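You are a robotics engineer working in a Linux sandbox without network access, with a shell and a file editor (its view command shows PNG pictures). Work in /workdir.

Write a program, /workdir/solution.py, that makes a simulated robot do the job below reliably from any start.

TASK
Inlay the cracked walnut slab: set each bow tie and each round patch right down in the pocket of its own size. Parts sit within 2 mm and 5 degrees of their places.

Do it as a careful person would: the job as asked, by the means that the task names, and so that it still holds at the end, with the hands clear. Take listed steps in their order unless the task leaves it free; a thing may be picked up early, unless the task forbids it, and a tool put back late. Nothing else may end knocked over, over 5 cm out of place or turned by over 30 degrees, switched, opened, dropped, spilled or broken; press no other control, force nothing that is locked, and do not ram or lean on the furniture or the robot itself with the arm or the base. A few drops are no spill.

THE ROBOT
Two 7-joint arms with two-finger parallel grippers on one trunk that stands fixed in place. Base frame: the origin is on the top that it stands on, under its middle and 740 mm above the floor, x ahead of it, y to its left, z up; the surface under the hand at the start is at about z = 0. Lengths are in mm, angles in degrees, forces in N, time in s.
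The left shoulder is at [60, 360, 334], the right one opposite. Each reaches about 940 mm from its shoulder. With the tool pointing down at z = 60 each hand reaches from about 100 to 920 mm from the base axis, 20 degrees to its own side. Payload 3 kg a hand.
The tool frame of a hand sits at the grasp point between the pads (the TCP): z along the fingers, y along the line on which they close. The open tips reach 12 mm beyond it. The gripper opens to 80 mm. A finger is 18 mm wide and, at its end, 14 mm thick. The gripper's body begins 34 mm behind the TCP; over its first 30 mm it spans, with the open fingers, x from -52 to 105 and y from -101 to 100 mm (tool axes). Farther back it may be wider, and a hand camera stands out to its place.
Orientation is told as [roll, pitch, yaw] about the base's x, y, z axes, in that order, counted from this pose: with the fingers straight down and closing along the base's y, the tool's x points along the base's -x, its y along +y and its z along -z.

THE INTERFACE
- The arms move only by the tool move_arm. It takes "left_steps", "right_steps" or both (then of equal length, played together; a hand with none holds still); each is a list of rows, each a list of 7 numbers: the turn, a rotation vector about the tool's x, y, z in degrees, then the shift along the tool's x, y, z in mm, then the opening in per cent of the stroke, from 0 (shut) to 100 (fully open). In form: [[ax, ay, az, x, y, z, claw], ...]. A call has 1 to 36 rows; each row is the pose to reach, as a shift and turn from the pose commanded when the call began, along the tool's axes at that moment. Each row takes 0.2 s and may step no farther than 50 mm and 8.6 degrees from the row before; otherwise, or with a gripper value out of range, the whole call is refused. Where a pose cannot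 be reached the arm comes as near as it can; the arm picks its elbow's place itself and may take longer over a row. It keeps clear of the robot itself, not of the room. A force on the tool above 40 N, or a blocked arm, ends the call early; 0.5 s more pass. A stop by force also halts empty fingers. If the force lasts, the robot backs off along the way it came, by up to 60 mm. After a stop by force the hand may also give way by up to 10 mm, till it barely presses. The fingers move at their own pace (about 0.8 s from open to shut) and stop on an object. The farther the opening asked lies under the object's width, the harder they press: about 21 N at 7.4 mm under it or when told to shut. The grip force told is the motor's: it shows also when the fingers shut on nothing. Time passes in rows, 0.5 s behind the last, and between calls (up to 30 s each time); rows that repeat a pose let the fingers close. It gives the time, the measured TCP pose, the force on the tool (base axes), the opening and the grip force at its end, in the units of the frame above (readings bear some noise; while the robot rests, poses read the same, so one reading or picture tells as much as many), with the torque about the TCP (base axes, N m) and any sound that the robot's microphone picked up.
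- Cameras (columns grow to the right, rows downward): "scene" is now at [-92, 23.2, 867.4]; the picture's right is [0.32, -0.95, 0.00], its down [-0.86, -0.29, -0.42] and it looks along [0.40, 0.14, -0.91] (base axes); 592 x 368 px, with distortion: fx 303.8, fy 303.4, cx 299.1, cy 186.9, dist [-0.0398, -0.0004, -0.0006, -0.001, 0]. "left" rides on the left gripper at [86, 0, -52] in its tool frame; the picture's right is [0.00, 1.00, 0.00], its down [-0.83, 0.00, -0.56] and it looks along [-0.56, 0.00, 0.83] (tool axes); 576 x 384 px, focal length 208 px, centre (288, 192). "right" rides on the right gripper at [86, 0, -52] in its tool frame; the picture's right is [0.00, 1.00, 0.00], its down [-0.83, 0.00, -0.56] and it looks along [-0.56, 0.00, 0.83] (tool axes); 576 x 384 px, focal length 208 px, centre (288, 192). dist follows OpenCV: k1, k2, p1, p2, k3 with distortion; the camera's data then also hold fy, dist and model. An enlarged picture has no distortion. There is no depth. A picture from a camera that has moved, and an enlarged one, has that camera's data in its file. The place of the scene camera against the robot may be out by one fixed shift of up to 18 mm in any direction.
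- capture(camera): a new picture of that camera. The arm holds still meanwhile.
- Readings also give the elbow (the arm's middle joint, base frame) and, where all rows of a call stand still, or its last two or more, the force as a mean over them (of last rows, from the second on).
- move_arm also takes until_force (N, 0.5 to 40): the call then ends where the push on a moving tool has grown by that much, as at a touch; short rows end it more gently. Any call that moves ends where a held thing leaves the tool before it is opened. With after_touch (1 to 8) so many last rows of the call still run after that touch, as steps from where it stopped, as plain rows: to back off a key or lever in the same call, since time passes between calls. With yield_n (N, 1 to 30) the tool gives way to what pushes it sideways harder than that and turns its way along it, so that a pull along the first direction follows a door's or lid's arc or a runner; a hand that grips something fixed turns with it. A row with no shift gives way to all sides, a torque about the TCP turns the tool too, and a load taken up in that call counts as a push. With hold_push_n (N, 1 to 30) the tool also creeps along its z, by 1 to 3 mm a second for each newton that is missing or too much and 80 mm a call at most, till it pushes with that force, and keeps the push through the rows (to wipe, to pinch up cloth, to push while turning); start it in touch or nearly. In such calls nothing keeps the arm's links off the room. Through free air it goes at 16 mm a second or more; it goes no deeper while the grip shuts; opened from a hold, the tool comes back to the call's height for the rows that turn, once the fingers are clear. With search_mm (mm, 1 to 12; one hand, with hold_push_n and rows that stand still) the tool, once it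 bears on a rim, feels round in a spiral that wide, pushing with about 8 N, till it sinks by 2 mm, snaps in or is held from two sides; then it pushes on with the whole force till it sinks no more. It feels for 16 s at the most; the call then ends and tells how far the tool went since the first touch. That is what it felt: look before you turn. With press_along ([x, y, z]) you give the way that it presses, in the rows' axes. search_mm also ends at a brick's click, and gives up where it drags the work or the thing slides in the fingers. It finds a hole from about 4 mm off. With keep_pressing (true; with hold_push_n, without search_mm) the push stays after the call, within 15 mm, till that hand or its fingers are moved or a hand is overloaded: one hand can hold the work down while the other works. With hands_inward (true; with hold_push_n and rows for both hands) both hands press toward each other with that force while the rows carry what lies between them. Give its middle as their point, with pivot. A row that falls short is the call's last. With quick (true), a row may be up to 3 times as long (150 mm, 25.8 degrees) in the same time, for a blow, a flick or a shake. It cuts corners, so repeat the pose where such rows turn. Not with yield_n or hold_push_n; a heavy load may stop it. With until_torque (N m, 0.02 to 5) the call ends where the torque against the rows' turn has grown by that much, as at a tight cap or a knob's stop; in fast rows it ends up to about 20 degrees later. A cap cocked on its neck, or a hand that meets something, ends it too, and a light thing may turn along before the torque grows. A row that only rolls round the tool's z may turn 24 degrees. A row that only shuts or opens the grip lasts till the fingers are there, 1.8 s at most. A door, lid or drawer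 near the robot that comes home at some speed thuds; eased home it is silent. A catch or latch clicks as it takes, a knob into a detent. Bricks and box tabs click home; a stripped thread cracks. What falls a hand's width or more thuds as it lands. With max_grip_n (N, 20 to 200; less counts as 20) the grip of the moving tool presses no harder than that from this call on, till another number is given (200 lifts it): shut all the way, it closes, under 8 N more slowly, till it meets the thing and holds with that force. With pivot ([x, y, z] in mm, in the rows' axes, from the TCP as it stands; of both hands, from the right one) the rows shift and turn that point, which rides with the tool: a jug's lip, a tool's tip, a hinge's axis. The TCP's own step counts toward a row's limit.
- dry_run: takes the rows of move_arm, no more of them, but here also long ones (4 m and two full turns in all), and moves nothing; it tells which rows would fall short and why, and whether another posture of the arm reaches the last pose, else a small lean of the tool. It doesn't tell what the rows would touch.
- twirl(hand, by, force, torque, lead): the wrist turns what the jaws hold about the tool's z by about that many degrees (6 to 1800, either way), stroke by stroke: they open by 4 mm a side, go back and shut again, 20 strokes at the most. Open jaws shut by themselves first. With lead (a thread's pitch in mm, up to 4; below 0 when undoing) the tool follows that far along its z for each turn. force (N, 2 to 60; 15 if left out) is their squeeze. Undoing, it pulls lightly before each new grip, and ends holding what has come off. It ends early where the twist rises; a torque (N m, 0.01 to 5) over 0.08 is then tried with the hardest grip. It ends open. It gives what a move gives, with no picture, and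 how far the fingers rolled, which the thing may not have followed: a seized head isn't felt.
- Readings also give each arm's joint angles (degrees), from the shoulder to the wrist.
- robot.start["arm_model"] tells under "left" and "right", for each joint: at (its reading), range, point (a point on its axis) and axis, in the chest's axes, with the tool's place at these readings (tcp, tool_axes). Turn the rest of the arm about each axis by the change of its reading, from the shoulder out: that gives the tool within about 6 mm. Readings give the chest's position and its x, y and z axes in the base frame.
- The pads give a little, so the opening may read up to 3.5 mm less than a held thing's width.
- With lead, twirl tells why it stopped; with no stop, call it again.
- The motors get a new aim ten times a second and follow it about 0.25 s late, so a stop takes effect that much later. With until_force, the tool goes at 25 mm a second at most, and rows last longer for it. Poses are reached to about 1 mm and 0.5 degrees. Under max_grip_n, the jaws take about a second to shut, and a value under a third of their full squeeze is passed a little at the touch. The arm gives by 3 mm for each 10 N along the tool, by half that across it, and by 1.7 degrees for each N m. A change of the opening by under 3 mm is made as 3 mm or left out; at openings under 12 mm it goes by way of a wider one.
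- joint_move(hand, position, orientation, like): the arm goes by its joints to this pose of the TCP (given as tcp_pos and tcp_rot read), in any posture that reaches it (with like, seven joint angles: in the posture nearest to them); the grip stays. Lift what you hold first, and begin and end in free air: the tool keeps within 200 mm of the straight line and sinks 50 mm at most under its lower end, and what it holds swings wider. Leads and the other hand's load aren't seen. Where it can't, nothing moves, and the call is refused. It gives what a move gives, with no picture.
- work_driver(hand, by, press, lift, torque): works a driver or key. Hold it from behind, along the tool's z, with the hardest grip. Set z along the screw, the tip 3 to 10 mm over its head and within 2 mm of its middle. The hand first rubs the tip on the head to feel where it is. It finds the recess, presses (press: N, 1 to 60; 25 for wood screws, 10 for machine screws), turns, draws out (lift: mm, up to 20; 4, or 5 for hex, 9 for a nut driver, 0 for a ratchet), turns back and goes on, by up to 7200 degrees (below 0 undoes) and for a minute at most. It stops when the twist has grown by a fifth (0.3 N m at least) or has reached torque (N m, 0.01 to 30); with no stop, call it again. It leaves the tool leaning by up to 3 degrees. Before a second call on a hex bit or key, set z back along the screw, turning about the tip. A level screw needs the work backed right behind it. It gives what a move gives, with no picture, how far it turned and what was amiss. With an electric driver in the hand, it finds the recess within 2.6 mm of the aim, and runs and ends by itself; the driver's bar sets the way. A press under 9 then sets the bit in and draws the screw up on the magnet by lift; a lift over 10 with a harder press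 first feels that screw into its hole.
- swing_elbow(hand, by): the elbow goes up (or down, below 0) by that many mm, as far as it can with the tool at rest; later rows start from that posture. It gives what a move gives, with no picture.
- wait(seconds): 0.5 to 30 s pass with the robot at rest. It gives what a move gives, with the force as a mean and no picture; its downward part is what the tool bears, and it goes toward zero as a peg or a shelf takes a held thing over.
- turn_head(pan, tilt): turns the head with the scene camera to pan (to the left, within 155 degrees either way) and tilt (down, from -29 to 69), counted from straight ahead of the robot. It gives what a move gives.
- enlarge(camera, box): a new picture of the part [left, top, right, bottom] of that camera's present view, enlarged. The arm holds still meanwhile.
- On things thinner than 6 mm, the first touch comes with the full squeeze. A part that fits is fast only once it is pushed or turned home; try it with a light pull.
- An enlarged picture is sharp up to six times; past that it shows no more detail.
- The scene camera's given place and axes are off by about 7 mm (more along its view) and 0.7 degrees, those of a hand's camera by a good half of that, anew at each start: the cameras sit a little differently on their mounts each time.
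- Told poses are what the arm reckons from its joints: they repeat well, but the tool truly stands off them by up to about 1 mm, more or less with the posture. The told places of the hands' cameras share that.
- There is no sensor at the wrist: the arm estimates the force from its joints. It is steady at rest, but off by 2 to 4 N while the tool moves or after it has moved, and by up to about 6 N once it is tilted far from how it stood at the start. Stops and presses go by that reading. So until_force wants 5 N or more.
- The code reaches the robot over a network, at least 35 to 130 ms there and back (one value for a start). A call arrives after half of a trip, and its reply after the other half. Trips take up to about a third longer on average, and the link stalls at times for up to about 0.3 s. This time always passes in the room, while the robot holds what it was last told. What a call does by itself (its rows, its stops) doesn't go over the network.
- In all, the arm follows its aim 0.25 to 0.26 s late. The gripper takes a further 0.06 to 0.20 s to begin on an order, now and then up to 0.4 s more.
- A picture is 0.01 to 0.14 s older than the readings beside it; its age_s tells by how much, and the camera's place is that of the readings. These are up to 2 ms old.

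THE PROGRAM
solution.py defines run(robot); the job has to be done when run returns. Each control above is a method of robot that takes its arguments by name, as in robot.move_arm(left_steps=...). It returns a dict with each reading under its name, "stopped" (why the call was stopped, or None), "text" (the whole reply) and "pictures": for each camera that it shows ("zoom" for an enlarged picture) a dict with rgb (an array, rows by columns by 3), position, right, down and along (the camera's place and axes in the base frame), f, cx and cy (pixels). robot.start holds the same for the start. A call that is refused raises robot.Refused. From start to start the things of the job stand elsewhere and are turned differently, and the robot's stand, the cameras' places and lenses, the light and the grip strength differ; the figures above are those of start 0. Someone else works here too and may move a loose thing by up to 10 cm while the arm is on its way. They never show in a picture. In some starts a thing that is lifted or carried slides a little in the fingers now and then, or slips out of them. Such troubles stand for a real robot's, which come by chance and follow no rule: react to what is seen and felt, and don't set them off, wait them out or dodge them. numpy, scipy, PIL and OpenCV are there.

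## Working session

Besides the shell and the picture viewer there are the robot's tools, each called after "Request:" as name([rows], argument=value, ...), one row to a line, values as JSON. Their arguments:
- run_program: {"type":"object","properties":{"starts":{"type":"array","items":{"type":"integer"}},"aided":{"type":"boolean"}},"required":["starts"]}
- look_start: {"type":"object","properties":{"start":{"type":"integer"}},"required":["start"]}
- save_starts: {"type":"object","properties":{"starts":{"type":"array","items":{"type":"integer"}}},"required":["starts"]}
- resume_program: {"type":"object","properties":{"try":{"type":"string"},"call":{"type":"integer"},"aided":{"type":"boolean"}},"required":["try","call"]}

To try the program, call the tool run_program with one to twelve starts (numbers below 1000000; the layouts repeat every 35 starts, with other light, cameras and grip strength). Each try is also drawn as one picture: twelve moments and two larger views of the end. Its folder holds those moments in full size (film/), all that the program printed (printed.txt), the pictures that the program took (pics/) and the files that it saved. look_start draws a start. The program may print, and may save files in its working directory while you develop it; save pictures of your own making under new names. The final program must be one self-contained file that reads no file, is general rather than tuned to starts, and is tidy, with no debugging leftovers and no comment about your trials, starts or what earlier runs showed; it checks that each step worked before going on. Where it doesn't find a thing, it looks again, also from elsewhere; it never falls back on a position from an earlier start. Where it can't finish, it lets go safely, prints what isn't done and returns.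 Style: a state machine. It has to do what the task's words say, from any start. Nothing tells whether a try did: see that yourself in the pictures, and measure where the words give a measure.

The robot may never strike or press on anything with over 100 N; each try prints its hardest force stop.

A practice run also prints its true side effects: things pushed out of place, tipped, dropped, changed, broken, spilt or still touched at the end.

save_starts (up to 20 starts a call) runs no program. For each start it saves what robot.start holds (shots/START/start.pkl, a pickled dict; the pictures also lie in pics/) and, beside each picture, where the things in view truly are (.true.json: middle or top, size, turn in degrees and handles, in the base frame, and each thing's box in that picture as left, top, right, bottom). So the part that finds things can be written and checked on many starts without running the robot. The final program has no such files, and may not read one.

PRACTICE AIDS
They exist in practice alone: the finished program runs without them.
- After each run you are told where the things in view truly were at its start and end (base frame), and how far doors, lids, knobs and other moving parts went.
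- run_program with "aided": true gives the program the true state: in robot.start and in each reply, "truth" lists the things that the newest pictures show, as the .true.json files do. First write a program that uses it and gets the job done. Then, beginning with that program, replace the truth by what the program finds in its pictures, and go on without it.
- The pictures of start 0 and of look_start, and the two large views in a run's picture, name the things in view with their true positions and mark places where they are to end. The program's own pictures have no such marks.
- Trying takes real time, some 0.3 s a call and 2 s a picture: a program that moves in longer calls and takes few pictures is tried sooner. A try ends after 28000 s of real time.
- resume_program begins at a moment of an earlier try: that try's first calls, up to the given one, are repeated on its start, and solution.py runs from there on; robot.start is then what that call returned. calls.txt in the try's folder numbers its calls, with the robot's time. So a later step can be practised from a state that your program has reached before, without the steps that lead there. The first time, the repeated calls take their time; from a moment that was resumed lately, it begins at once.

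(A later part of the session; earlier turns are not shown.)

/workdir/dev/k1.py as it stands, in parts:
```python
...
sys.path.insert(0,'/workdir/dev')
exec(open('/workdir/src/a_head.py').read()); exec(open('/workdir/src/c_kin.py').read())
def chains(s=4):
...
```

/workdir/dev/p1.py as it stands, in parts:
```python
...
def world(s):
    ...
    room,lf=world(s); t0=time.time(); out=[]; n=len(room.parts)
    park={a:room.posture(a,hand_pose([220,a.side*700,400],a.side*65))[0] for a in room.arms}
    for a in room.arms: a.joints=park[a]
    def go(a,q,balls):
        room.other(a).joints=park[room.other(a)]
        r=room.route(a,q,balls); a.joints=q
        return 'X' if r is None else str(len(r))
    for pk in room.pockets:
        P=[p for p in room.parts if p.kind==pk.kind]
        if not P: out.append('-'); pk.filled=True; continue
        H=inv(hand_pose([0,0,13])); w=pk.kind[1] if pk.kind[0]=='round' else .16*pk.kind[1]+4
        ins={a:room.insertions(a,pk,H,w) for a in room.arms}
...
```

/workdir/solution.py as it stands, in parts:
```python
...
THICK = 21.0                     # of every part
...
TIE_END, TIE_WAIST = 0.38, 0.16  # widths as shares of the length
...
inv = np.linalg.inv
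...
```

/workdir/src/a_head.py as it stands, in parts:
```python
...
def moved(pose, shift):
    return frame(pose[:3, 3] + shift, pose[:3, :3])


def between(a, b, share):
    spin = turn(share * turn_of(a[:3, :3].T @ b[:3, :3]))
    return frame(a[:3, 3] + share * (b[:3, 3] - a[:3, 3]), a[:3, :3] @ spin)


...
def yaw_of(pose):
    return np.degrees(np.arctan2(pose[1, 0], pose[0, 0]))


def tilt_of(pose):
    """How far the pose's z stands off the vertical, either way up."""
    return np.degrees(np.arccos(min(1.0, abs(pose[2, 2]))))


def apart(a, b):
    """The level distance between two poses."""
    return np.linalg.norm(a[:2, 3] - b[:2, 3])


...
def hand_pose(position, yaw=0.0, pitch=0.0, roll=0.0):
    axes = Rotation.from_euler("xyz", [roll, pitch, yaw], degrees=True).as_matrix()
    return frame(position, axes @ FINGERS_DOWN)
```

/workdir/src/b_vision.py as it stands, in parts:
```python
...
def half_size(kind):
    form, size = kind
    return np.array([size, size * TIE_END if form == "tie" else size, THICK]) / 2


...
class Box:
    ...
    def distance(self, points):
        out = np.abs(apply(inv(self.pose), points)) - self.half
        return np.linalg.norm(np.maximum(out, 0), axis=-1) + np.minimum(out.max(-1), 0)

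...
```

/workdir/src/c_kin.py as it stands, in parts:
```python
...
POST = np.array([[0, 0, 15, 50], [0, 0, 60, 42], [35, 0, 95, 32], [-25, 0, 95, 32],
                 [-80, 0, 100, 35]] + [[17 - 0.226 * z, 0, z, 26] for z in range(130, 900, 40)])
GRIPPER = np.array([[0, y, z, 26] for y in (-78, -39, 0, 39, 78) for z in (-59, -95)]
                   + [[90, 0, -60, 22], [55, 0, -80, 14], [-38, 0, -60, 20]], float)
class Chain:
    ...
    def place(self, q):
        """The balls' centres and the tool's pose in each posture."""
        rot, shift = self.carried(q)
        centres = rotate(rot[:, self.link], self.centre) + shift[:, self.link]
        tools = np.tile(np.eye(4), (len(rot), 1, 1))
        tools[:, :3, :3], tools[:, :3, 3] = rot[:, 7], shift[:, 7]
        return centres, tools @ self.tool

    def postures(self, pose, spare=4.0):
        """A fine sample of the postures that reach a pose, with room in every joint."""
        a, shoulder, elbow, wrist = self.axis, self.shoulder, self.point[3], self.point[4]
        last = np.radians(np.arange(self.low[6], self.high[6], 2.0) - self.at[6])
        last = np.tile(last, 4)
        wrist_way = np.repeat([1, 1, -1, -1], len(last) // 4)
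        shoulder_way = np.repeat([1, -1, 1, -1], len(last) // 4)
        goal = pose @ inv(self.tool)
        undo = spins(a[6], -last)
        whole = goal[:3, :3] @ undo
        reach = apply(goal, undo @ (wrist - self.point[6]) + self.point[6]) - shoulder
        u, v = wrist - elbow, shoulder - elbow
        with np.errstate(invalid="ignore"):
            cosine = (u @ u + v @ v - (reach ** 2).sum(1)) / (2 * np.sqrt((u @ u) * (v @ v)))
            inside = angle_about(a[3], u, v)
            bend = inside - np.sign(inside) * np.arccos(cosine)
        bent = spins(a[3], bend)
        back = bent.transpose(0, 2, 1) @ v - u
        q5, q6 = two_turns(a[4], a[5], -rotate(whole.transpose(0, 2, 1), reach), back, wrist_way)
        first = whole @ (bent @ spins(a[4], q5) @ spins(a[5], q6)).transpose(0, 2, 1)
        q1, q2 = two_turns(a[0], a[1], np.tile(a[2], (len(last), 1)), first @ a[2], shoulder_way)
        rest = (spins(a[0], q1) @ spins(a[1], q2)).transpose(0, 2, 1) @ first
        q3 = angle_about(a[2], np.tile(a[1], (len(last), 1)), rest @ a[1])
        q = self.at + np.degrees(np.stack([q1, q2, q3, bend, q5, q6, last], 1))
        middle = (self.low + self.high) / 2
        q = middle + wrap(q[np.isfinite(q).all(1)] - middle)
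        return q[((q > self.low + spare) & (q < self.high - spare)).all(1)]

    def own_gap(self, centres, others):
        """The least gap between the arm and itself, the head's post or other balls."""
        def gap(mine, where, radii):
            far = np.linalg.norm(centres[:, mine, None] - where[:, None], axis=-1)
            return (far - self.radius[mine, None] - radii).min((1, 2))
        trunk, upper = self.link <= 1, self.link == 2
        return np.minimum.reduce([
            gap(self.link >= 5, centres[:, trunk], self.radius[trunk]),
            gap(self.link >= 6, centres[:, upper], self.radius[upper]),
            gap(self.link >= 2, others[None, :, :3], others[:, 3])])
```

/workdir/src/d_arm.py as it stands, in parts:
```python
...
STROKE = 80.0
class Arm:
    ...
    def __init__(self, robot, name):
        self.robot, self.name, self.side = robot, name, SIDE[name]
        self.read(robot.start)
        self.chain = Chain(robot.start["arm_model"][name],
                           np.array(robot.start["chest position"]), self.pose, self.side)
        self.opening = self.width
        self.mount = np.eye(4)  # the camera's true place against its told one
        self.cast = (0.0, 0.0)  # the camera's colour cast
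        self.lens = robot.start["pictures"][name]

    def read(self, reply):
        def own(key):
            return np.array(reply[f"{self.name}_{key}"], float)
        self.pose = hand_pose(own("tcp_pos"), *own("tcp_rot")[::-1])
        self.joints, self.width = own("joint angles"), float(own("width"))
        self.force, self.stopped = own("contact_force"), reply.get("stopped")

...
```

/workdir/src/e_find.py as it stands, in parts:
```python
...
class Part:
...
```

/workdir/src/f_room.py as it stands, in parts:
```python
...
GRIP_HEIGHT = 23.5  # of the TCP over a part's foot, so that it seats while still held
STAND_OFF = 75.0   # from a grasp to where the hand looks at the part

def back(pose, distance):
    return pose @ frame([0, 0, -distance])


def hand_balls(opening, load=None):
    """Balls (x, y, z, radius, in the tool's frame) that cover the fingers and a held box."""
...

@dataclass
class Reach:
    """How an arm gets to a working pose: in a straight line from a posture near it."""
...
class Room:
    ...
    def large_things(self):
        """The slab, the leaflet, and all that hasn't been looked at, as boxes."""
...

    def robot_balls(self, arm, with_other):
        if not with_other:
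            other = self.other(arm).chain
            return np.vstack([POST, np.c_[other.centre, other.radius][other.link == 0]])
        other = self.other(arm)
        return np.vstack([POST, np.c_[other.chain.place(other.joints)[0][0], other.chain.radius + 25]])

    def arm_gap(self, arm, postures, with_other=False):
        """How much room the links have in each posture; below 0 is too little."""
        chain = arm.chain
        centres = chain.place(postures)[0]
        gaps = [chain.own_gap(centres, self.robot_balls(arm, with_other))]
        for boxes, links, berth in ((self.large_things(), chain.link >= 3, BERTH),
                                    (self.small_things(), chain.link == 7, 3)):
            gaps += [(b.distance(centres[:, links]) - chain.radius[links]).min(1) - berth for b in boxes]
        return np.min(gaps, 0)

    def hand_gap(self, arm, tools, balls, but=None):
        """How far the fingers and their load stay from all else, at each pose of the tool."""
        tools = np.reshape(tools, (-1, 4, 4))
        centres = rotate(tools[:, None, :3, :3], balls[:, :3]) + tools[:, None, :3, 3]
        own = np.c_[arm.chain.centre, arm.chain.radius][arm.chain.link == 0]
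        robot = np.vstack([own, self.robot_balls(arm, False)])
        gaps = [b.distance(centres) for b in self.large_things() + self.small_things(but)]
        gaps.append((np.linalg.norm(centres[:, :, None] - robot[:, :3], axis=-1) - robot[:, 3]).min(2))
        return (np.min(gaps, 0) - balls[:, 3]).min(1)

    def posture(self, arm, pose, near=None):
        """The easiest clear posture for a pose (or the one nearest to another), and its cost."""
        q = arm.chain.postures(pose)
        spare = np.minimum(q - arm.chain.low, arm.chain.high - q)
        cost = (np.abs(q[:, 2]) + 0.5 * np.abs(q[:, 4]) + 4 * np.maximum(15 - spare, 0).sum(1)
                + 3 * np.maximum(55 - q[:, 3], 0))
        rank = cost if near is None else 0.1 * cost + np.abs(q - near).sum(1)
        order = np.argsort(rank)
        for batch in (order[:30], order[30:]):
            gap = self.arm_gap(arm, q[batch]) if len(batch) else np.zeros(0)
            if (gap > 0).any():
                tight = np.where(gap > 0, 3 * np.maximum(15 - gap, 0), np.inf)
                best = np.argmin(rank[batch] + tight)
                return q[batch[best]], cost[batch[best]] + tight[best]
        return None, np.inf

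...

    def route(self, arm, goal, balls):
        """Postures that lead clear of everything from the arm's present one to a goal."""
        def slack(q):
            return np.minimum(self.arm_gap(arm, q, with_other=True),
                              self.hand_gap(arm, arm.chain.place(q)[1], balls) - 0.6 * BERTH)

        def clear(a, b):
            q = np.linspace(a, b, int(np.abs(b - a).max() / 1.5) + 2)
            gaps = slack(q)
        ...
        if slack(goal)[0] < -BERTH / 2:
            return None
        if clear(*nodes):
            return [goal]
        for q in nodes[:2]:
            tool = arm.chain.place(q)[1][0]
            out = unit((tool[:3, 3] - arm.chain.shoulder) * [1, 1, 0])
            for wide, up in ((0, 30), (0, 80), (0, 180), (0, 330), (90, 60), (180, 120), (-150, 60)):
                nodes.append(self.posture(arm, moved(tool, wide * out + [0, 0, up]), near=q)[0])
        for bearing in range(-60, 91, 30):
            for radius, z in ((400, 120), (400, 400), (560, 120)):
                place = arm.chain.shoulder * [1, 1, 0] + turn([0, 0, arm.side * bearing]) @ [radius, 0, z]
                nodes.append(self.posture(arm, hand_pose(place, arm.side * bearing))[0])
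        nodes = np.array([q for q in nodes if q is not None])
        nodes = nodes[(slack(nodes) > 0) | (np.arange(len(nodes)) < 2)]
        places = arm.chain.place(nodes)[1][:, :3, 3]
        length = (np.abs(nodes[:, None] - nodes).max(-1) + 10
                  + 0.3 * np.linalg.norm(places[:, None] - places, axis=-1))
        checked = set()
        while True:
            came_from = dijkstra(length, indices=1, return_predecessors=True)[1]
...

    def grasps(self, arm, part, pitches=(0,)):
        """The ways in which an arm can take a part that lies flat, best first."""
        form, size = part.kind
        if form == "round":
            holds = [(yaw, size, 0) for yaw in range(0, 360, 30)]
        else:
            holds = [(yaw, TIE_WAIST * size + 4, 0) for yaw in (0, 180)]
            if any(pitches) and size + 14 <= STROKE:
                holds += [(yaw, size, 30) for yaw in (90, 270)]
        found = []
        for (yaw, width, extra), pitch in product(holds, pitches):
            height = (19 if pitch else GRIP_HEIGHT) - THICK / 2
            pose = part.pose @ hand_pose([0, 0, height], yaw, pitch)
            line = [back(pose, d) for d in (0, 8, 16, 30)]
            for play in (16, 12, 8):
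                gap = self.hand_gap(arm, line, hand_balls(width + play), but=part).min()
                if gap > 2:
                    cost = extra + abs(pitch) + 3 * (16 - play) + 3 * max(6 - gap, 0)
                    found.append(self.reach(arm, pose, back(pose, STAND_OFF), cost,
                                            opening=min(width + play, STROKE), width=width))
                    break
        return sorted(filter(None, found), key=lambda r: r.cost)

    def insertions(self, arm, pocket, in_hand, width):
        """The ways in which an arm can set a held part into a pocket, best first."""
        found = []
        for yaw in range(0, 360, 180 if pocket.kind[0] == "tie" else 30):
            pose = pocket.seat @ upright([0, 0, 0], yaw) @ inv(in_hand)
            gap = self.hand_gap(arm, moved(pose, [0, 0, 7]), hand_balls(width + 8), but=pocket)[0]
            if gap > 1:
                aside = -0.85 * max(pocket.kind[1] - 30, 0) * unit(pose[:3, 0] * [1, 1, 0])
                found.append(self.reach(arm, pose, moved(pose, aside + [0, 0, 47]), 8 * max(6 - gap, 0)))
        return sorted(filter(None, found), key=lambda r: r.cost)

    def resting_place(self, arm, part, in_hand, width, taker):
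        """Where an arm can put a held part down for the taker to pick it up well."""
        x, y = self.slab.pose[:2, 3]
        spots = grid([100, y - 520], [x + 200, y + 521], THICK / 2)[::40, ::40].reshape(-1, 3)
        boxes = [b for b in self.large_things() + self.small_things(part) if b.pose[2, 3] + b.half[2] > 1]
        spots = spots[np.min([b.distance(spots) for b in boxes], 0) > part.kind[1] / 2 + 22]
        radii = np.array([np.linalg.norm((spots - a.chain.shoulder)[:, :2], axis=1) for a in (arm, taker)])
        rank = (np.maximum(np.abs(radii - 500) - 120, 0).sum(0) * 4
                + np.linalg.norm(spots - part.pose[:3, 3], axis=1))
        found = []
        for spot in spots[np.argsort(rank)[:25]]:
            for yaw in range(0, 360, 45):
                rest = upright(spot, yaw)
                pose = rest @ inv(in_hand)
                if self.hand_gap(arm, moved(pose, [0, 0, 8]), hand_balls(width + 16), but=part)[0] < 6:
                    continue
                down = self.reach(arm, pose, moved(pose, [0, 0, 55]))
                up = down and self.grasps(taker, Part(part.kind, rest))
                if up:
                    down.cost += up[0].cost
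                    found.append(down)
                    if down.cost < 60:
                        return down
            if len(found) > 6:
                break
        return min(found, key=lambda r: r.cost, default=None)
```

```bash
cd /workdir && cat > dev/p2.py <<'E'
exec(open('/workdir/dev/p1.py').read().split("if __name__")[0])
np.set_printoptions(linewidth=200,suppress=True,precision=0)
def dbg(s,xy,h,pitch=0):
    room,_=world(s); a=room.arms[h=='r']; p=min(room.parts,key=lambda p:np.linalg.norm(p.pose[:2,3]-xy))
    print('---',s,p.kind,p.pose[:2,3],yaw_of(p.pose),'r',np.linalg.norm((p.pose[:3,3]-a.chain.shoulder)[:2]))
    for yaw in (0,180):
        pose=p.pose@hand_pose([0,0,13],yaw,pitch); w=.16*p.kind[1]+4
        print(' yaw',yaw,'handgap',[room.hand_gap(a,[back(pose,d) for d in (0,8,16,30)],hand_balls(w+pl),but=p).min().round(1) for pl in (16,8)])
        for d in (0,37,75):
            q=a.chain.postures(back(pose,d),1)
            if not len(q): print('  ',d,'none'); continue
            c=a.chain.place(q)[0]; og=a.chain.own_gap(c,room.robot_balls(a,False)); ag=room.arm_gap(a,q); k=np.argmax(ag+3*np.minimum(174-q[:,3],5))
            m=a.chain.link>=3; G=[(b.distance(c[k,m])-a.chain.radius[m]).min() for b in room.large_things()]
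            print('  ',d,len(q),'q4min',q[:,3].min().round(),'own max',og.max().round(),'best',q[k],og[k].round(),ag[k].round(),np.array(G))
for x in eval(sys.argv[1]): dbg(*x)
E
python3 dev/p2.py "[(2,(282,-532),'r'),(3,(108,46),'r'),(3,(108,46),'l'),(11,(543,-466),'r'),(21,(164,267),'l'),(21,(164,267),'r'),(12,(315,467),'l')]"
```

```text
--- 2 ('tie', 96) [ 282. -532.] -82.0 r 280.8344708186657
 yaw 0 handgap [np.float64(11.5), np.float64(11.5)]
   0 209 q4min 144.0 own max 136.0 best [-111.  -71.  112.  165.  106.   66.  -13.] 104.0 11.0 [ 26.  57. 288. 459. 230. 168. 156. 146. 145. 157.]
   37 161 q4min 146.0 own max 141.0 best [-103.  -80.  104.  168.  102.   78.   -9.] 83.0 47.0 [ 62.  94. 295. 440. 230. 177. 180. 165. 161. 168.]
   75 104 q4min 146.0 own max 141.0 best [  81.  -26. -106.  152.  126.  -32.  -75.] 123.0 84.0 [ 99. 132. 258. 861. 206. 193. 186. 195. 193. 194.]
 yaw 180 handgap [np.float64(11.5), np.float64(11.5)]
   0 202 q4min 144.0 own max 139.0 best [ -99.  -95.  115.  167.  116.   90. -185.] 95.0 33.0 [ 62.  57. 301. 444. 177. 168. 162. 153. 159. 177.]
   37 159 q4min 146.0 own max 145.0 best [ -98.  -98.  108.  169.  109.   94. -185.] 79.0 70.0 [ 87.  94. 301. 439. 177. 177. 180. 168. 166. 177.]
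   75 104 q4min 147.0 own max 145.0 best [-80.  16.  51. 148. 150. -25.  79.] 137.0 103.0 [118. 132. 282. 879. 162. 193. 186. 195. 209. 210.]
--- 3 ('tie', 84) [108.  46.] -79.0 r 408.839344975505
 yaw 0 handgap [np.float64(11.5), np.float64(11.5)]
   0 115 q4min 118.0 own max -24.0 best [  96.   37.  -18.  119. -156.  -27.  -41.] -24.0 -24.0 [ 20.  56. 435. 272. 690. 262. 253. 254. 265. 284.]
   37 84 q4min 120.0 own max -18.0 best [ -1. -98. 100. 146. 102.  91. 111.] -18.0 -18.0 [ 56.  94. 489. 284. 530. 270. 282. 301. 320. 344.]
   75 48 q4min 147.0 own max 8.0 best [  40.    8.   40.  154.  -15.   20. -187.] 8.0 8.0 [ 94. 131. 478. 284. 591. 281. 286. 301. 320. 340.]
 yaw 180 handgap [np.float64(11.5), np.float64(11.5)]
   0 115 q4min 118.0 own max -24.0 best [ 89.  21.  -4. 152.  10.   8. -25.] -24.0 -24.0 [ 20.  56. 489. 337. 652. 264. 282. 301. 322. 351.]
   37 104 q4min 120.0 own max -18.0 best [ -1. -98. 100. 146. 102.  91. -69.] -18.0 -18.0 [ 56.  94. 489. 329. 530. 270. 282. 301. 320. 344.]
   75 78 q4min 147.0 own max 8.0 best [ 40.   8.  40. 154. -15.  20.  -7.] 8.0 8.0 [ 94. 131. 479. 337. 591. 281. 286. 301. 320. 340.]
--- 3 ('tie', 84) [108.  46.] -79.0 r 317.66272995112286
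 yaw 0 handgap [np.float64(11.5), np.float64(11.5)]
   0 164 q4min 137.0 own max -24.0 best [ -58.  -37.  128.  148. -104.  -29.  103.] -24.0 -24.0 [ 20.  57. 450. 275. 809. 264. 267. 269. 280. 299.]
   37 157 q4min 139.0 own max -18.0 best [-37. -10. 131. 166.  47.  10. -31.] -18.0 -18.0 [ 56.  94. 489. 283. 809. 270. 282. 301. 320. 344.]
   75 134 q4min 139.0 own max 8.0 best [  32.   25.   60.  143.  135.  -32. -129.] 8.0 8.0 [ 94. 132. 421. 284. 702. 281. 286. 301. 320. 340.]
 yaw 180 handgap [np.float64(11.5), np.float64(11.5)]
   0 174 q4min 137.0 own max -24.0 best [ -55.  -39.  125.  148. -101.  -32.  -79.] -24.0 -24.0 [ 20.  57. 452. 272. 756. 264. 269. 271. 282. 301.]
   37 167 q4min 139.0 own max -18.0 best [ -44.   -9.  137.  167.   41.    9. -207.] -18.0 -18.0 [ 56.  94. 489. 279. 756. 270. 282. 301. 320. 344.]
   75 143 q4min 139.0 own max 8.0 best [ 32.  25.  60. 143. 135. -32.  51.] 8.0 8.0 [ 94. 132. 421. 305. 702. 281. 286. 301. 320. 340.]
--- 11 ('tie', 72) [ 543. -466.] -19.0 r 494.6900443712204
 yaw 0 handgap [np.float64(11.5), np.float64(11.5)]
   0 81 q4min 129.0 own max 294.0 best [-15.  28.   2. 136.  -3.  16.   9.] 258.0 -18.0 [ 26.  56. 101. 770. 254.  12.  -3.  -3.  21.  58.]
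   37 82 q4min 131.0 own max 280.0 best [-162.  -25.  154.  136.   27.   24.  -13.] 276.0 -18.0 [ 62.  94. 101. 713. 254.  44.   1.  -3.  -2.  22.]
   75 88 q4min 132.0 own max 269.0 best [-162.  -18.  152.  138.   19.   27.   -7.] 263.0 -18.0 [ 99. 132. 101. 731. 254.  81.  31.  -3.  -3.   6.]
 yaw 180 handgap [np.float64(11.5), np.float64(11.5)]
   0 63 q4min 129.0 own max 294.0 best [ -15.   28.    2.  136.   -3.   16. -171.] 259.0 -18.0 [ 63.  56.  50. 770. 254.  12.  -3.  -3.  21.  58.]
   37 70 q4min 131.0 own max 281.0 best [-162.  -25.  154.  136.   27.   24. -193.] 276.0 -18.0 [ 88.  94.  50. 713. 254.  44.   1.  -3.  -2.  22.]
   75 74 q4min 132.0 own max 269.0 best [-162.  -18.  152.  138.   19.   27. -187.] 263.0 -18.0 [119. 132.  50. 731. 254.  81.  31.  -3.  -3.   6.]
--- 21 ('tie', 84) [164. 267.] -108.0 r 139.42714943654266
 yaw 0 handgap [np.float64(11.5), np.float64(11.5)]
   0 36 q4min 169.0 own max -13.0 best [  24.   15.    5.  169. -160.    4.   81.] -13.0 -13.0 [ 18.  57. 420. 315. 777. 252. 254. 254. 265. 283.]
   37 36 q4min 171.0 own max -13.0 best [  52.    5.  -20.  171. -163.   -5.   87.] -13.0 -13.0 [ 55.  94. 431. 315. 768. 259. 265. 258. 262. 276.]
   75 5 q4min 172.0 own max -13.0 best [  -3.   -8.   35.  172. -162.  -15.   87.] -13.0 -13.0 [ 93. 132. 431. 315. 768. 270. 274. 274. 271. 279.]
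 yaw 180 handgap [np.float64(11.5), np.float64(11.5)]
   0 41 q4min 169.0 own max -13.0 best [  24.   15.    5.  169. -160.    4.  -99.] -13.0 -13.0 [ 18.  57. 420. 315. 729. 252. 254. 255. 265. 283.]
   37 44 q4min 171.0 own max -13.0 best [  52.    5.  -20.  171. -163.   -5.  -93.] -13.0 -13.0 [ 55.  94. 431. 326. 729. 259. 265. 259. 263. 276.]
   75 15 q4min 172.0 own max -13.0 best [  -3.   -8.   35.  172. -162.  -15.  -93.] -13.0 -13.0 [ 93. 132. 431. 326. 729. 270. 274. 274. 271. 279.]
--- 21 ('tie', 84) [164. 267.] -108.0 r 635.3203365232376
 yaw 0 handgap [np.float64(11.5), np.float64(11.5)]
   0 63 q4min 100.0 own max -13.0 best [-136.  -53. -141.  103.  -48.   43. -143.] -13.0 -13.0 [ 17.  56. 412. 315. 397. 252. 270. 289. 311. 332.]
   37 65 q4min 102.0 own max -13.0 best [-134.  -46. -143.  105.  -40.   43. -147.] -13.0 -13.0 [ 54.  93. 427. 315. 404. 259. 270. 289. 309. 332.]
   75 67 q4min 102.0 own max -13.0 best [-136.  -42. -141.  106.  -36.   45. -149.] -13.0 -13.0 [ 92. 131. 433. 315. 403. 270. 274. 289. 308. 328.]
 yaw 180 handgap [np.float64(11.5), np.float64(11.5)]
   0 69 q4min 100.0 own max -13.0 best [-136.  -53. -141.  103.  -48.   43.   37.] -13.0 -13.0 [ 17.  56. 412. 367. 397. 252. 270. 289. 311. 332.]
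   37 71 q4min 101.0 own max -13.0 best [-134.  -46. -143.  105.  -40.   43.   33.] -13.0 -13.0 [ 54.  93. 427. 367. 404. 259. 270. 289. 309. 332.]
   75 73 q4min 102.0 own max -13.0 best [-136.  -42. -141.  106.  -36.   45.   31.] -13.0 -13.0 [ 92. 131. 434. 367. 403. 270. 274. 289. 308. 328.]
--- 12 ('tie', 48) [315. 467.] -78.0 r 276.76244326136447
 yaw 0 handgap [np.float64(11.5), np.float64(11.5)]
   0 179 q4min 145.0 own max 108.0 best [ 140.  -24. -149.  153.  117.  -13. -207.] 108.0 22.0 [ 37.  56. 273. 213. 823. 104. 117. 100. 103. 121.]
   37 129 q4min 146.0 own max 113.0 best [  86.   56.  -78.  168.   94.   54. -157.] 83.0 54.0 [ 69.  94. 331. 213. 496. 117. 120. 138. 157. 184.]
   75 86 q4min 147.0 own max 113.0 best [ 128.  -13. -145.  147.  161.  -23.  101.] 113.0 89.0 [104. 131. 296. 199. 860. 138. 128. 138. 150. 149.]
 yaw 180 handgap [np.float64(11.5), np.float64(11.5)]
   0 174 q4min 145.0 own max 108.0 best [ 83.  66. -68. 165. 105.  62.  21.] 102.0 8.0 [ 23.  57. 328. 266. 463. 104. 119. 138. 162. 185.]
   37 138 q4min 146.0 own max 113.0 best [ 91.  73. -76. 168. 100.  71.  25.] 81.0 45.0 [ 60.  94. 333. 266. 448. 117. 120. 138. 157. 184.]
   75 94 q4min 147.0 own max 113.0 best [  40.   27.  -75.  153. -125.  -32. -163.] 87.0 83.0 [ 98. 132. 333. 178. 740. 138. 128. 138. 157. 177.]
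```

```bash
cd /workdir && python3 - <<'E'
s=open('src/f_room.py').read()
a=s.index("    def posture(self, arm, pose, near=None):"); b=s.index("    def route(self")
s=s[:a]+'''    def posture(self, arm, poses, near=None):
        """The easiest clear posture at the first pose that leads on through the others.

        With near, the one most like that posture.  Gives the posture and its cost.
        """
        chain, cost = [], 0
        for pose in poses:
            q = arm.chain.postures(pose)
            if not len(q):
                return None, np.inf
            if chain:
                change = np.abs(chain[-1][:, None] - q).max(-1)
                q = q[change.argmin(1)]
                cost = np.where(change.min(1) < 14, cost, np.inf)
            chain.append(q)
            cost = np.maximum(cost, arm.chain.effort(q))
        rank = cost if near is None else 0.1 * cost + np.abs(chain[0] - near).sum(1)
        order = np.argsort(rank)[:np.isfinite(rank).sum()]
        for batch in filter(len, (order[:20], order[20:])):
            gap = np.min([self.arm_gap(arm, q[batch]) for q in chain], 0)
            if (gap > 0).any():
                tight = np.where(gap > 0, 3 * np.maximum(15 - gap, 0), np.inf)
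                best = np.argmin(rank[batch] + tight)
                return chain[0][batch[best]], cost[batch[best]] + tight[best]
        return None, np.inf

    def reach(self, arm, pose, start, extra=0.0, **grip):
        """The Reach from a start pose to a working pose, or None."""
        q, cost = self.posture(arm, [start, between(start, pose, 0.5), pose])
        return None if q is None else Reach(arm, pose, start, q, cost + extra, **grip)

'''+s[b:]
s=s.replace("self.posture(arm, moved(tool, wide * out + [0, 0, up]), near=q)","self.posture(arm, [moved(tool, wide * out + [0, 0, up])], near=q)")
s=s.replace("self.posture(arm, hand_pose(place, arm.side * bearing))","self.posture(arm, [hand_pose(place, arm.side * bearing)])")
s=s.replace("STAND_OFF = 75.0 ","STAND_OFF = 42.0 ")
a=s.index("    def grasps(self"); b=s.index("    def insertions(")
s=s[:a]+'''    def grasp(self, arm, part, holds):
        """The best of some holds on a part that an arm can take, or None."""
        best = None
        for extra, hold, width in sorted(holds, key=lambda h: h[0]):
            if best and best.cost < extra + 25:
                break
            pose = part.pose @ hold
            line = [back(pose, d) for d in (0, 8, 16, 28, STAND_OFF)]
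            if self.hand_gap(arm, line[::2], GRIPPER, but=part).min() < 3:
                continue
            for play in (16, 12, 8):
                gap = self.hand_gap(arm, line, hand_balls(width + play), but=part).min()
                if gap > 2 and width + play <= STROKE:
                    way = self.reach(arm, pose, line[-1], extra + 3 * (16 - play + max(6 - gap, 0)),
                                     opening=width + play, width=width)
                    best = cheapest([best, way])
                    break
        return best

'''+s[b:]
s=s.replace('''    def insertions(self, arm, pocket, in_hand, width):
        """The ways in which an arm can set a held part into a pocket, best first."""''','''    def insertion(self, arm, pocket, in_hand, width):
        """The best way for an arm to set a held part into a pocket, or None."""''')
s=s.replace("        return sorted(filter(None, found), key=lambda r: r.cost)\n","        return cheapest(found)\n")
s=s.replace("self.grasps(taker, Part(part.kind, rest))","self.grasp(taker, Part(part.kind, rest), square_holds(part.kind))").replace("up[0].cost","up.cost").replace("return min(found, key=lambda r: r.cost, default=None)","return cheapest(found)")
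s=s.replace('''@dataclass
class Reach:''','''def waist(kind):
    """How far the fingers stand apart on the middle of a part."""
    form, size = kind
    return size if form == "round" else TIE_WAIST * size + 4


def square_holds(kind):
    """Holds (cost, the tool in the part's frame, width) from which a part can be seated."""
    return [(0, hand_pose([0, 0, GRIP_HEIGHT - THICK / 2], yaw), waist(kind))
            for yaw in range(0, 360, 30 if kind[0] == "round" else 180)]


def awkward_holds(kind):
    """Leaning and off-centre holds, good for fetching a part out of a tight place."""
    form, size = kind
    if form == "round":
        grips = [(0, 0, yaw, size) for yaw in range(0, 360, 30)]
    else:
        grips = [(0, 0, yaw, waist(kind)) for yaw in (0, 180)]
        grips += [(30, 0, yaw, size) for yaw in (90, 270)]
        grips += [(60, x, yaw, TIE_END * size) for x in (3 - size / 2, size / 2 - 3) for yaw in (0, 180)]
    return [(cost + abs(pitch) + 5 * abs(roll), hand_pose([x, 0, 8.5], yaw, pitch, roll), width)
            for (cost, x, yaw, width), pitch, roll
            in product(grips, (0, -15, 15, -30, 30, -45, 45), (0, -10, 10))]


def cheapest(ways):
    return min(filter(None, ways), key=lambda way: way.cost, default=None)


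@dataclass
class Reach:''')
open('src/f_room.py','w').write(s)
s=open('src/c_kin.py').read()
s=s.replace("spare=4.0","spare=2.5").replace('''    def own_gap(''','''    def effort(self, q):
        """How far postures are from the easy one, with the elbow up and no joint near its end."""
        spare = np.minimum(q - self.low, self.high - q)
        return (np.abs(q[:, 2]) + 0.5 * np.abs(q[:, 4]) + 4 * np.maximum(15 - spare, 0).sum(1)
                + 3 * np.maximum(55 - q[:, 3], 0))

    def own_gap(''')
open('src/c_kin.py','w').write(s)
s=open('dev/p1.py').read()
a=s.index("        H=inv(hand_pose([0,0,13]))")
s=s[:a]+'''        H=inv(hand_pose([0,0,13])); w=waist(pk.kind)
        ins={a:room.insertion(a,pk,H,w) for a in room.arms}
        opts=[(g.cost+ins[a].cost,p,g) for a in room.arms if ins[a] for p in P for g in [room.grasp(a,p,square_holds(p.kind))] if g]
        if opts:
            c,p,g=min(opts,key=lambda o:o[0]); a=g.arm; r=go(a,g.posture,hand_balls(g.opening)); room.parts.remove(p); a.joints=room.posture(a,[moved(g.pose,[0,0,42])],near=g.posture)[0]
            r+=go(a,ins[a].posture,hand_balls(g.width,Box(inv(g.pose)@p.pose,half_size(p.kind))))
            if g.cost>60 or ins[a].cost>60 or 'X' in r: out.append(f'{a.name[0]}{g.cost:.0f}+{ins[a].cost:.0f}/{r}')
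        else:
            tk=cheapest(ins.values())
            if not tk: out.append('NOINS'); room.parts.remove(P[0]); continue
            tk=tk.arm
            opts=[(g.cost,p,g) for a in room.arms for p in P for g in [room.grasp(a,p,awkward_holds(p.kind))] if g]
            if not opts: out.append(f'NOGRASP{pk.kind}{[p.pose[:2,3] for p in P]}'); room.parts.remove(P[0]); continue
            c,p,g=min(opts,key=lambda o:o[0]); a=g.arm; r=go(a,g.posture,hand_balls(g.opening)); H=inv(g.pose)@p.pose
            d=room.resting_place(a,p,H,g.width,tk); room.parts.remove(p)
            if d is None: out.append('NOREST'); continue
            r+=go(a,d.posture,hand_balls(g.width,Box(H,half_size(p.kind))))
            out.append(f'[{a.name[0]}{g.cost:.0f} t{tilt_of(g.pose):.0f} w{g.width:.0f} {p.pose[0,3]:.0f},{p.pose[1,3]:.0f} {d.cost:.0f}/{r} {tk.name[0]}]')
        pk.filled=True
    print(s,n,'' if lf else 'nolf',' '.join(out),f'{time.time()-t0:.0f}s',flush=True)
'''
s=s.replace("room.posture(a,hand_pose([220,a.side*700,400],a.side*65))","room.posture(a,[hand_pose([220,a.side*700,400],a.side*65)])")
s=s.replace("r=room.route(a,q,balls); a.joints=q","""r=room.route(a,q,balls)
        if r is None and len(sys.argv)>2:
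            for x in (a.joints,q): print('  X',x.round(),a.chain.place(x)[1][0,:3,3].round(),room.arm_gap(a,x).round(),room.arm_gap(a,x,True).round(),room.hand_gap(a,a.chain.place(x)[1],balls).round())
        a.joints=q""")
open('dev/p1.py','w').write(s)
E
export OMP_NUM_THREADS=1 OPENBLAS_NUM_THREADS=1; python3 dev/p1.py "[4,0,8]" v
```

```text
  X [-63. -33.  -1. 141.  -1.  72.   1.] [220. 700. 400.] [118.] [118.] [88.]
  X [ 70.  58.   1.  68.  -1.  54. -13.] [ 313. -355.   65.] [49.] [-12.] [32.]
  X [-63. -33.  -1. 141.  -1.  72.   1.] [ 220. -700.  400.] [118.] [118.] [88.]
  X [ 77.  42.  -1.  98.   1.  40. -29.] [218. 293.  65.] [32.] [-20.] [33.]
  X [  55.   19.    0.  132.   -0.   29. -115.] [363. -71.  99.] [78.] [78.] [38.]
  X [ 82.  34.   0. 113.  -0.  33. -11.] [ 147. -246.   65.] [30.] [-38.] [33.]
  X [  49.   25.   -2.  123.    1.   33. -103.] [444.  64.  99.] [43.] [43.] [38.]
  X [ 60.  64.  26.  62. -28.  59. -69.] [249. 386.  66.] [16.] [-47.] [33.]
4 13  l24+18/X1 r19+2/X1 l38+1/X1 r108+4/11 r42+156/X2 7s
  X [ 39.   6.  -2. 166.   2.   8. -59.] [ 329. -156.   65.] [62.] [62.] [32.]
  X [  72.   53.   -1.   72.    1.   55. -113.] [299. 353. 100.] [46.] [-36.] [37.]
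0 13  r31+2/2X l117+50/21 [l147 t30 w23 462,475 33/23 r] l109+2/23 l44+184/21 l108+1/12 10s
  X [  26.   18.   -3.  141.   45.   21. -109.] [500. 180.  74.] [57.] [57.] [60.]
  X [ 58.  57.  29.  79. -31.  52. -75.] [ 190. -357.   61.] [5.] [-50.] [29.]
  X [ 58.  57.  29.  79. -31.  52. -75.] [ 190. -357.   61.] [5.] [-50.] [23.]
  X [ 82.  30.  -0. 119.   0.  31.  37.] [ 140. -220.   74.] [1.] [-24.] [40.]
  X [ -14.   17.   34.  151.  148.  -18. -193.] [317. 308.  65.] [65.] [65.] [42.]
  X [72. 48. -1. 81.  1. 51. 71.] [ 291. -331.   99.] [49.] [-32.] [37.]
8 12  r118+3/22 [l85 t15 w14 555,152 51/21 l] [l110 t0 w60 190,-357 51/XX l] - r1+157/12 l108+2/2X 7s
```

```bash
cd /workdir && python3 - <<'E'
s=open('src/f_room.py').read()
a=s.index("    def robot_balls("); b=s.index("        for boxes, links, berth")
s=s[:a]+'''    def robot_balls(self, arm, as_it_stands=False):
        """Balls round the head's post and the other arm, parked or as it stands."""
        other = self.other(arm)
        centres = other.chain.place(other.joints if as_it_stands else other.parked)[0][0]
        return np.vstack([POST, np.c_[centres, other.chain.radius + 15 * (other.chain.link > 1)]])

    def arm_gap(self, arm, postures, as_it_stands=False):
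        """How much room the links have in each posture; below 0 is too little."""
        chain = arm.chain
        centres = chain.place(postures)[0]
        gaps = [chain.own_gap(centres, self.robot_balls(arm, as_it_stands))]
'''+s[b:]
s=s.replace("self.robot_balls(arm, False)","self.robot_balls(arm)").replace("with_other=True","as_it_stands=True")
open('src/f_room.py','w').write(s)
s=open('src/d_arm.py').read()
s=s.replace('''        self.opening = self.width
''','''        aside = self.chain.postures(hand_pose([490, self.side * 620, 430], self.side * 30))
        self.parked = aside[self.chain.effort(aside).argmin()]
        self.opening = self.width
''')
open('src/d_arm.py','w').write(s)
s=open('src/c_kin.py').read()
s=s.replace("0.5 * np.abs(q[:, 4])","0.4 * np.abs(q[:, 4])")
open('src/c_kin.py','w').write(s)
s=open('dev/p1.py').read()
s=s.replace("park={a:room.posture(a,[hand_pose([220,a.side*700,400],a.side*65)])[0] for a in room.arms}","park={a:a.parked for a in room.arms}")
open('dev/p1.py','w').write(s)
E
export OMP_NUM_THREADS=1 OPENBLAS_NUM_THREADS=1; (python3 dev/p1.py "range(0,18)" v > tmp/p1a.txt 2>&1 & python3 dev/p1.py "range(18,35)" v > tmp/p1b.txt 2>&1; wait); cat tmp/p1a.txt tmp/p1b.txt
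```

```text
0 13  l102+49/11 [l144 t30 w23 462,475 32/23 r] l95+2/13 l44+168/21 l93+1/12 11s
1 12  - l93+2/13 l104+165/21 8s
2 13  r98+2/12 r123+140/12 l102+2/22 r39+141/11 r95+46/11 [r1 t0 w25 474,-584 52/13 l] NOINS 11s
3 13  r97+3/12 [r111 t0 w32 108,46 55/22 l] r17+62/11 [r57 t30 w14 393,139 46/21 l] [r122 t15 w14 91,-489 46/23 l] l107+2/23 r49+140/11 r94+46/11 [r30 t0 w25 278,-617 54/12 l] NOINS 15s
4 13  [l93 t15 w60 147,-246 59/12 l] r93+3/11 r114+141/23 10s
5 11  - l107+2/22 l36+162/21 - 6s
6 13  r94+23/12 l149+56/12 l97+166/21 [l18 t15 w30 150,-254 24/11 r] 8s
7 13  NOGRASP('tie', 60)[array([ 175., -274.])] r95+4/21 9s
8 12  r104+3/12 [l84 t15 w14 555,152 46/31 l] NOGRASP('tie', 60)[array([ 190., -357.])] - r1+142/12 l93+22/22 8s
9 12  r98+3/13 - r97+3/21 r8+142/11 l97+21/12 7s
10 12  l94+56/11 [l67 t0 w60 151,-30 50/11 r] l104+2/12 l35+165/11 - 6s
11 13  r94+3/12 [r59 t30 w17 80,77 11/12 l] [r74 t0 w72 543,-466 8/13 l] [r196 t10 w14 157,-470 45/22 l] r42+140/11 r99+46/11 [r0 t0 w25 442,-523 54/13 l] NOINS 14s
12 11  - [l113 t15 w23 453,483 47/23 r] l97+2/12 l26+165/21 l100+6/12 - 8s
13 13  r98+2/12 [r106 t30 w14 141,-523 15/12 l] r39+141/11 r94+46/11 [r8 t0 w25 362,-569 53/12 l] NOINS 9s
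14 13  r96+1/22 [l95 t15 w17 223,378 59/33 r] [r80 t15 w16 563,-228 46/11 r] l102+141/12 r106+0/22 l94+0/12 9s
15 13  r93+3/12 [r138 t15 w14 84,-491 11/23 l] r41+141/11 [r1 t0 w25 409,-602 56/13 l] NOINS 10s
16 11  - [r87 t10 w16 465,-143 32/21 r] l108+2/12 l102+165/21 - 8s
17 12  r65+23/22 - l103+2/12 l25+165/21 l94+1/12 7s
18 13  r102+3/12 r9+107/12 [r141 t15 w14 99,-503 15/23 l] l103+2/22 r42+141/11 r97+46/11 [r37 t15 w25 214,-606 27/13 l] NOINS 14s
19 13  r94+3/12 [l137 t30 w32 186,470 40/13 r] l99+31/12 [l74 t30 w14 405,455 3/33 r] l105+2/22 [l51 t15 w35 284,519 36/23 r] 16s
20 11  NOGRASP('tie', 72)[array([ 552., -345.])] - - r1+142/21 r49+173/12 6s
21 12  r93+1/22 NOGRASP('tie', 84)[array([164., 267.])] r100+2/22 l93+141/22 [l32 t15 w30 120,-246 99/11 r] - 12s
22 13  r97+1/22 r95+0/22 [l144 t30 w23 465,370 107/22 r] [r73 t0 w48 526,-188 44/21 l] l96+141/21 l93+0/22 16s
23 13  r97+3/12 [r114 t15 w14 132,-474 11/33 l] l120+2/22 r48+141/11 r107+46/21 [r14 t0 w25 354,-567 55/12 l] NOINS 11s
24 13  [l128 t30 w32 170,495 50/12 r] [l38 t15 w14 474,483 50/22 r] l94+1/12 l94+168/21 10s
25 13  r94+1/12 NOGRASP('tie', 60)[array([ 172., -284.])] l92+0/22 l103+1/22 9s
26 12  r100+1/12 [l153 t15 w32 204,388 93/23 r] l93+141/21 - 11s
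27 11  l1+120/22 - l99+2/12 l39+160/11 - 6s
28 12  r105+3/12 - r99+38/11 r93+3/11 r1+142/11 r2+173/11 5s
29 13  r104+3/12 [r137 t30 w32 115,19 27/12 l] r23+106/13 [r171 t15 w60 117,-492 15/23 l] l82+2/22 r39+141/11 r98+46/11 [r1 t0 w25 441,-594 49/12 l] NOINS 11s
30 13  r99+3/12 NOGRASP('tie', 84)[array([111.,   5.])] r1+61/12 [l52 t0 w60 407,147 45/21 l] [r94 t15 w14 159,-501 20/32 l] r5+141/11 r97+46/11 [r15 t0 w25 337,-587 55/12 l] NOINS 11s
31 13  r93+1/22 [l121 t15 w17 214,398 104/32 r] l96+140/21 [l36 t15 w30 168,-256 28/11 r] 15s
32 11  r94+3/13 - - r22+143/11 [r28 t15 w20 151,227 21/11 l] 8s
33 12  l2+120/22 - l102+2/12 l94+163/21 6s
34 13  NOGRASP('tie', 84)[array([123.,  21.])] r21+107/13 [r140 t15 w14 90,-497 34/23 l] l106+3/22 r114+141/11 r93+46/11 [r9 t0 w25 356,-578 55/13 l] NOINS 13s
```

```bash
cd /workdir && cat > dev/p2.py <<'E'
exec(open('/workdir/dev/p1.py').read().split("if __name__")[0])
np.set_printoptions(linewidth=200,suppress=True,precision=0)
def dbg(s,xy):
    room,_=world(s); p=min(room.parts,key=lambda p:np.linalg.norm(p.pose[:2,3]-xy))
    print('---',s,p.kind,p.pose[:2,3],round(yaw_of(p.pose)),'leaflet',room.leaflet[0].pose[:2,3],round(yaw_of(room.leaflet[0].pose)),'near',[(q.kind[1],(q.pose[:2,3]-p.pose[:2,3]).astype(int).tolist()) for q in room.parts if 0<apart(q.pose,p.pose)<90])
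    for a in room.arms:
        R=[]
        for extra,hold,w in awkward_holds(p.kind):
            pose=p.pose@hold; line=[back(pose,d) for d in (0,8,16,28,42)]
            g1=room.hand_gap(a,line[::2],GRIPPER,but=p).min()-3; g2=room.hand_gap(a,line,hand_balls(w+8),but=p).min()-2
            if min(g1,g2)<-12: continue
            G=[]
            for T in (pose,line[-1]):
                q=a.chain.postures(T)
                if not len(q): G.append((-99,-99)); continue
                ag=room.arm_gap(a,q); k=ag.argmax(); G.append((round(ag[k]),round(a.chain.own_gap(a.chain.place(q[k])[0],room.robot_balls(a))[0])))
            R.append((round(min(g1,g2,G[0][0],G[1][0])),extra,round(w),round(hold[0,3]),round(tilt_of(hold)),round(g1),round(g2),G))
        for r in sorted(R,reverse=True)[:3]: print(' ',a.name,r)
for x in eval(sys.argv[1]): dbg(*x)
E
python3 dev/p2.py "[(7,(175,-274)),(8,(190,-357)),(20,(552,-345)),(21,(164,267)),(25,(172,-284)),(30,(111,5)),(34,(123,21))]"
```

```text
--- 7 ('tie', 60) [ 175. -274.] -54 leaflet [624. -35.] -89 near []
  left (-3, 80, 60, 0, 10, 14, -3, [(2, 22), (10, 10)])
  left (-4, 105, 23, -27, 45, 0, 2, [(-4, 3), (29, 34)])
  left (-4, 90, 23, -27, 30, -4, 2, [(-3, -1), (15, 15)])
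  right (3, 30, 60, 0, 0, 15, 5, [(3, 21), (24, 24)])
  right (-3, 80, 60, 0, 10, 14, -3, [(2, 17), (18, 18)])
  right (-3, 80, 60, 0, 10, 14, -3, [(2, 15), (15, 15)])
--- 8 ('tie', 60) [ 190. -357.] -80 leaflet [ 638. -115.] -93 near []
  left (-7, 30, 60, 0, 0, 8, 5, [(3, 11), (-7, -7)])
  left (-14, 80, 60, 0, 10, 5, -3, [(2, 7), (-14, -14)])
  left (-22, 60, 60, 0, 30, -10, 2, [(-22, -1), (14, 20)])
  right (0, 105, 23, 27, 45, 5, 0, [(0, 8), (29, 42)])
  right (-2, 90, 23, 27, 30, -1, -2, [(-2, 2), (22, 22)])
  right (-3, 80, 60, 0, 10, 11, -3, [(2, 13), (16, 16)])
--- 20 ('tie', 72) [ 552. -345.] -109 leaflet [637. -73.] -92 near []
  left (-99, 155, 27, 33, 46, 11, -2, [(-99, -99), (-99, -99)])
  left (-99, 155, 27, -33, 46, -10, -2, [(-99, -99), (-99, -99)])
  left (-99, 140, 27, 33, 31, 15, -2, [(-99, -99), (-99, -99)])
  right (0, 110, 27, 33, 10, 21, 0, [(9, 211), (30, 219)])
  right (-1, 65, 16, 0, 18, 20, -1, [(8, 273), (25, 229)])
  right (-2, 155, 27, 33, 46, 11, -2, [(-1, 290), (28, 283)])
--- 21 ('tie', 84) [164. 267.] -108 leaflet [629.  55.] -85 near []
  left (3, 30, 84, 0, 0, 15, 5, [(3, 24), (24, 24)])
  left (-2, 155, 32, 39, 46, 11, -2, [(-1, 32), (17, 17)])
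  left (-2, 125, 32, 39, 18, 17, -2, [(11, 20), (35, 35)])
  right (-2, 155, 32, 39, 46, 11, -2, [(-1, 26), (17, 17)])
  right (-2, 125, 32, 39, 18, 17, -2, [(11, 15), (31, 31)])
  right (-2, 125, 32, 39, 18, 17, -2, [(11, 15), (31, 31)])
--- 25 ('tie', 60) [ 172. -284.] -85 leaflet [643. -92.] -87 near []
  left (-2, 140, 23, -27, 31, 13, -2, [(1, 1), (36, 36)])
  left (-2, 125, 23, -27, 18, 12, -2, [(8, 12), (20, 20)])
  left (-2, 125, 23, -27, 18, 12, -2, [(8, 8), (20, 20)])
  right (-2, 140, 23, -27, 31, 13, -2, [(1, 14), (36, 36)])
  right (-2, 125, 23, -27, 18, 12, -2, [(8, 15), (30, 30)])
  right (-2, 125, 23, -27, 18, 12, -2, [(8, 15), (23, 23)])
--- 30 ('tie', 84) [111.   5.] -60 leaflet [610. -89.] -84 near []
  left (-1, 110, 32, 39, 10, 10, -1, [(4, 17), (14, 14)])
  left (-1, 110, 32, 39, 10, 1, -1, [(9, 9), (5, 5)])
  left (-2, 125, 32, 39, 18, 1, -2, [(4, 4), (14, 14)])
  right (-1, 110, 32, 39, 10, 10, -1, [(4, 16), (14, 14)])
  right (-1, 110, 32, 39, 10, 1, -1, [(9, 9), (5, 5)])
  right (-2, 125, 32, 39, 18, 1, -2, [(4, 4), (14, 14)])
--- 34 ('tie', 84) [123.  21.] -113 leaflet [ 573. -155.] -90 near []
  left (3, 30, 84, 0, 0, 9, 5, [(3, 14), (17, 17)])
  left (-1, 65, 17, 0, 18, 10, -1, [(7, 13), (21, 21)])
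  left (-1, 65, 17, 0, 18, 7, -1, [(7, 11), (17, 17)])
  right (3, 30, 84, 0, 0, 9, 5, [(3, 14), (17, 17)])
  right (-1, 65, 17, 0, 18, 10, -1, [(7, 13), (21, 21)])
  right (-1, 65, 17, 0, 18, 7, -1, [(7, 11), (17, 17)])
```

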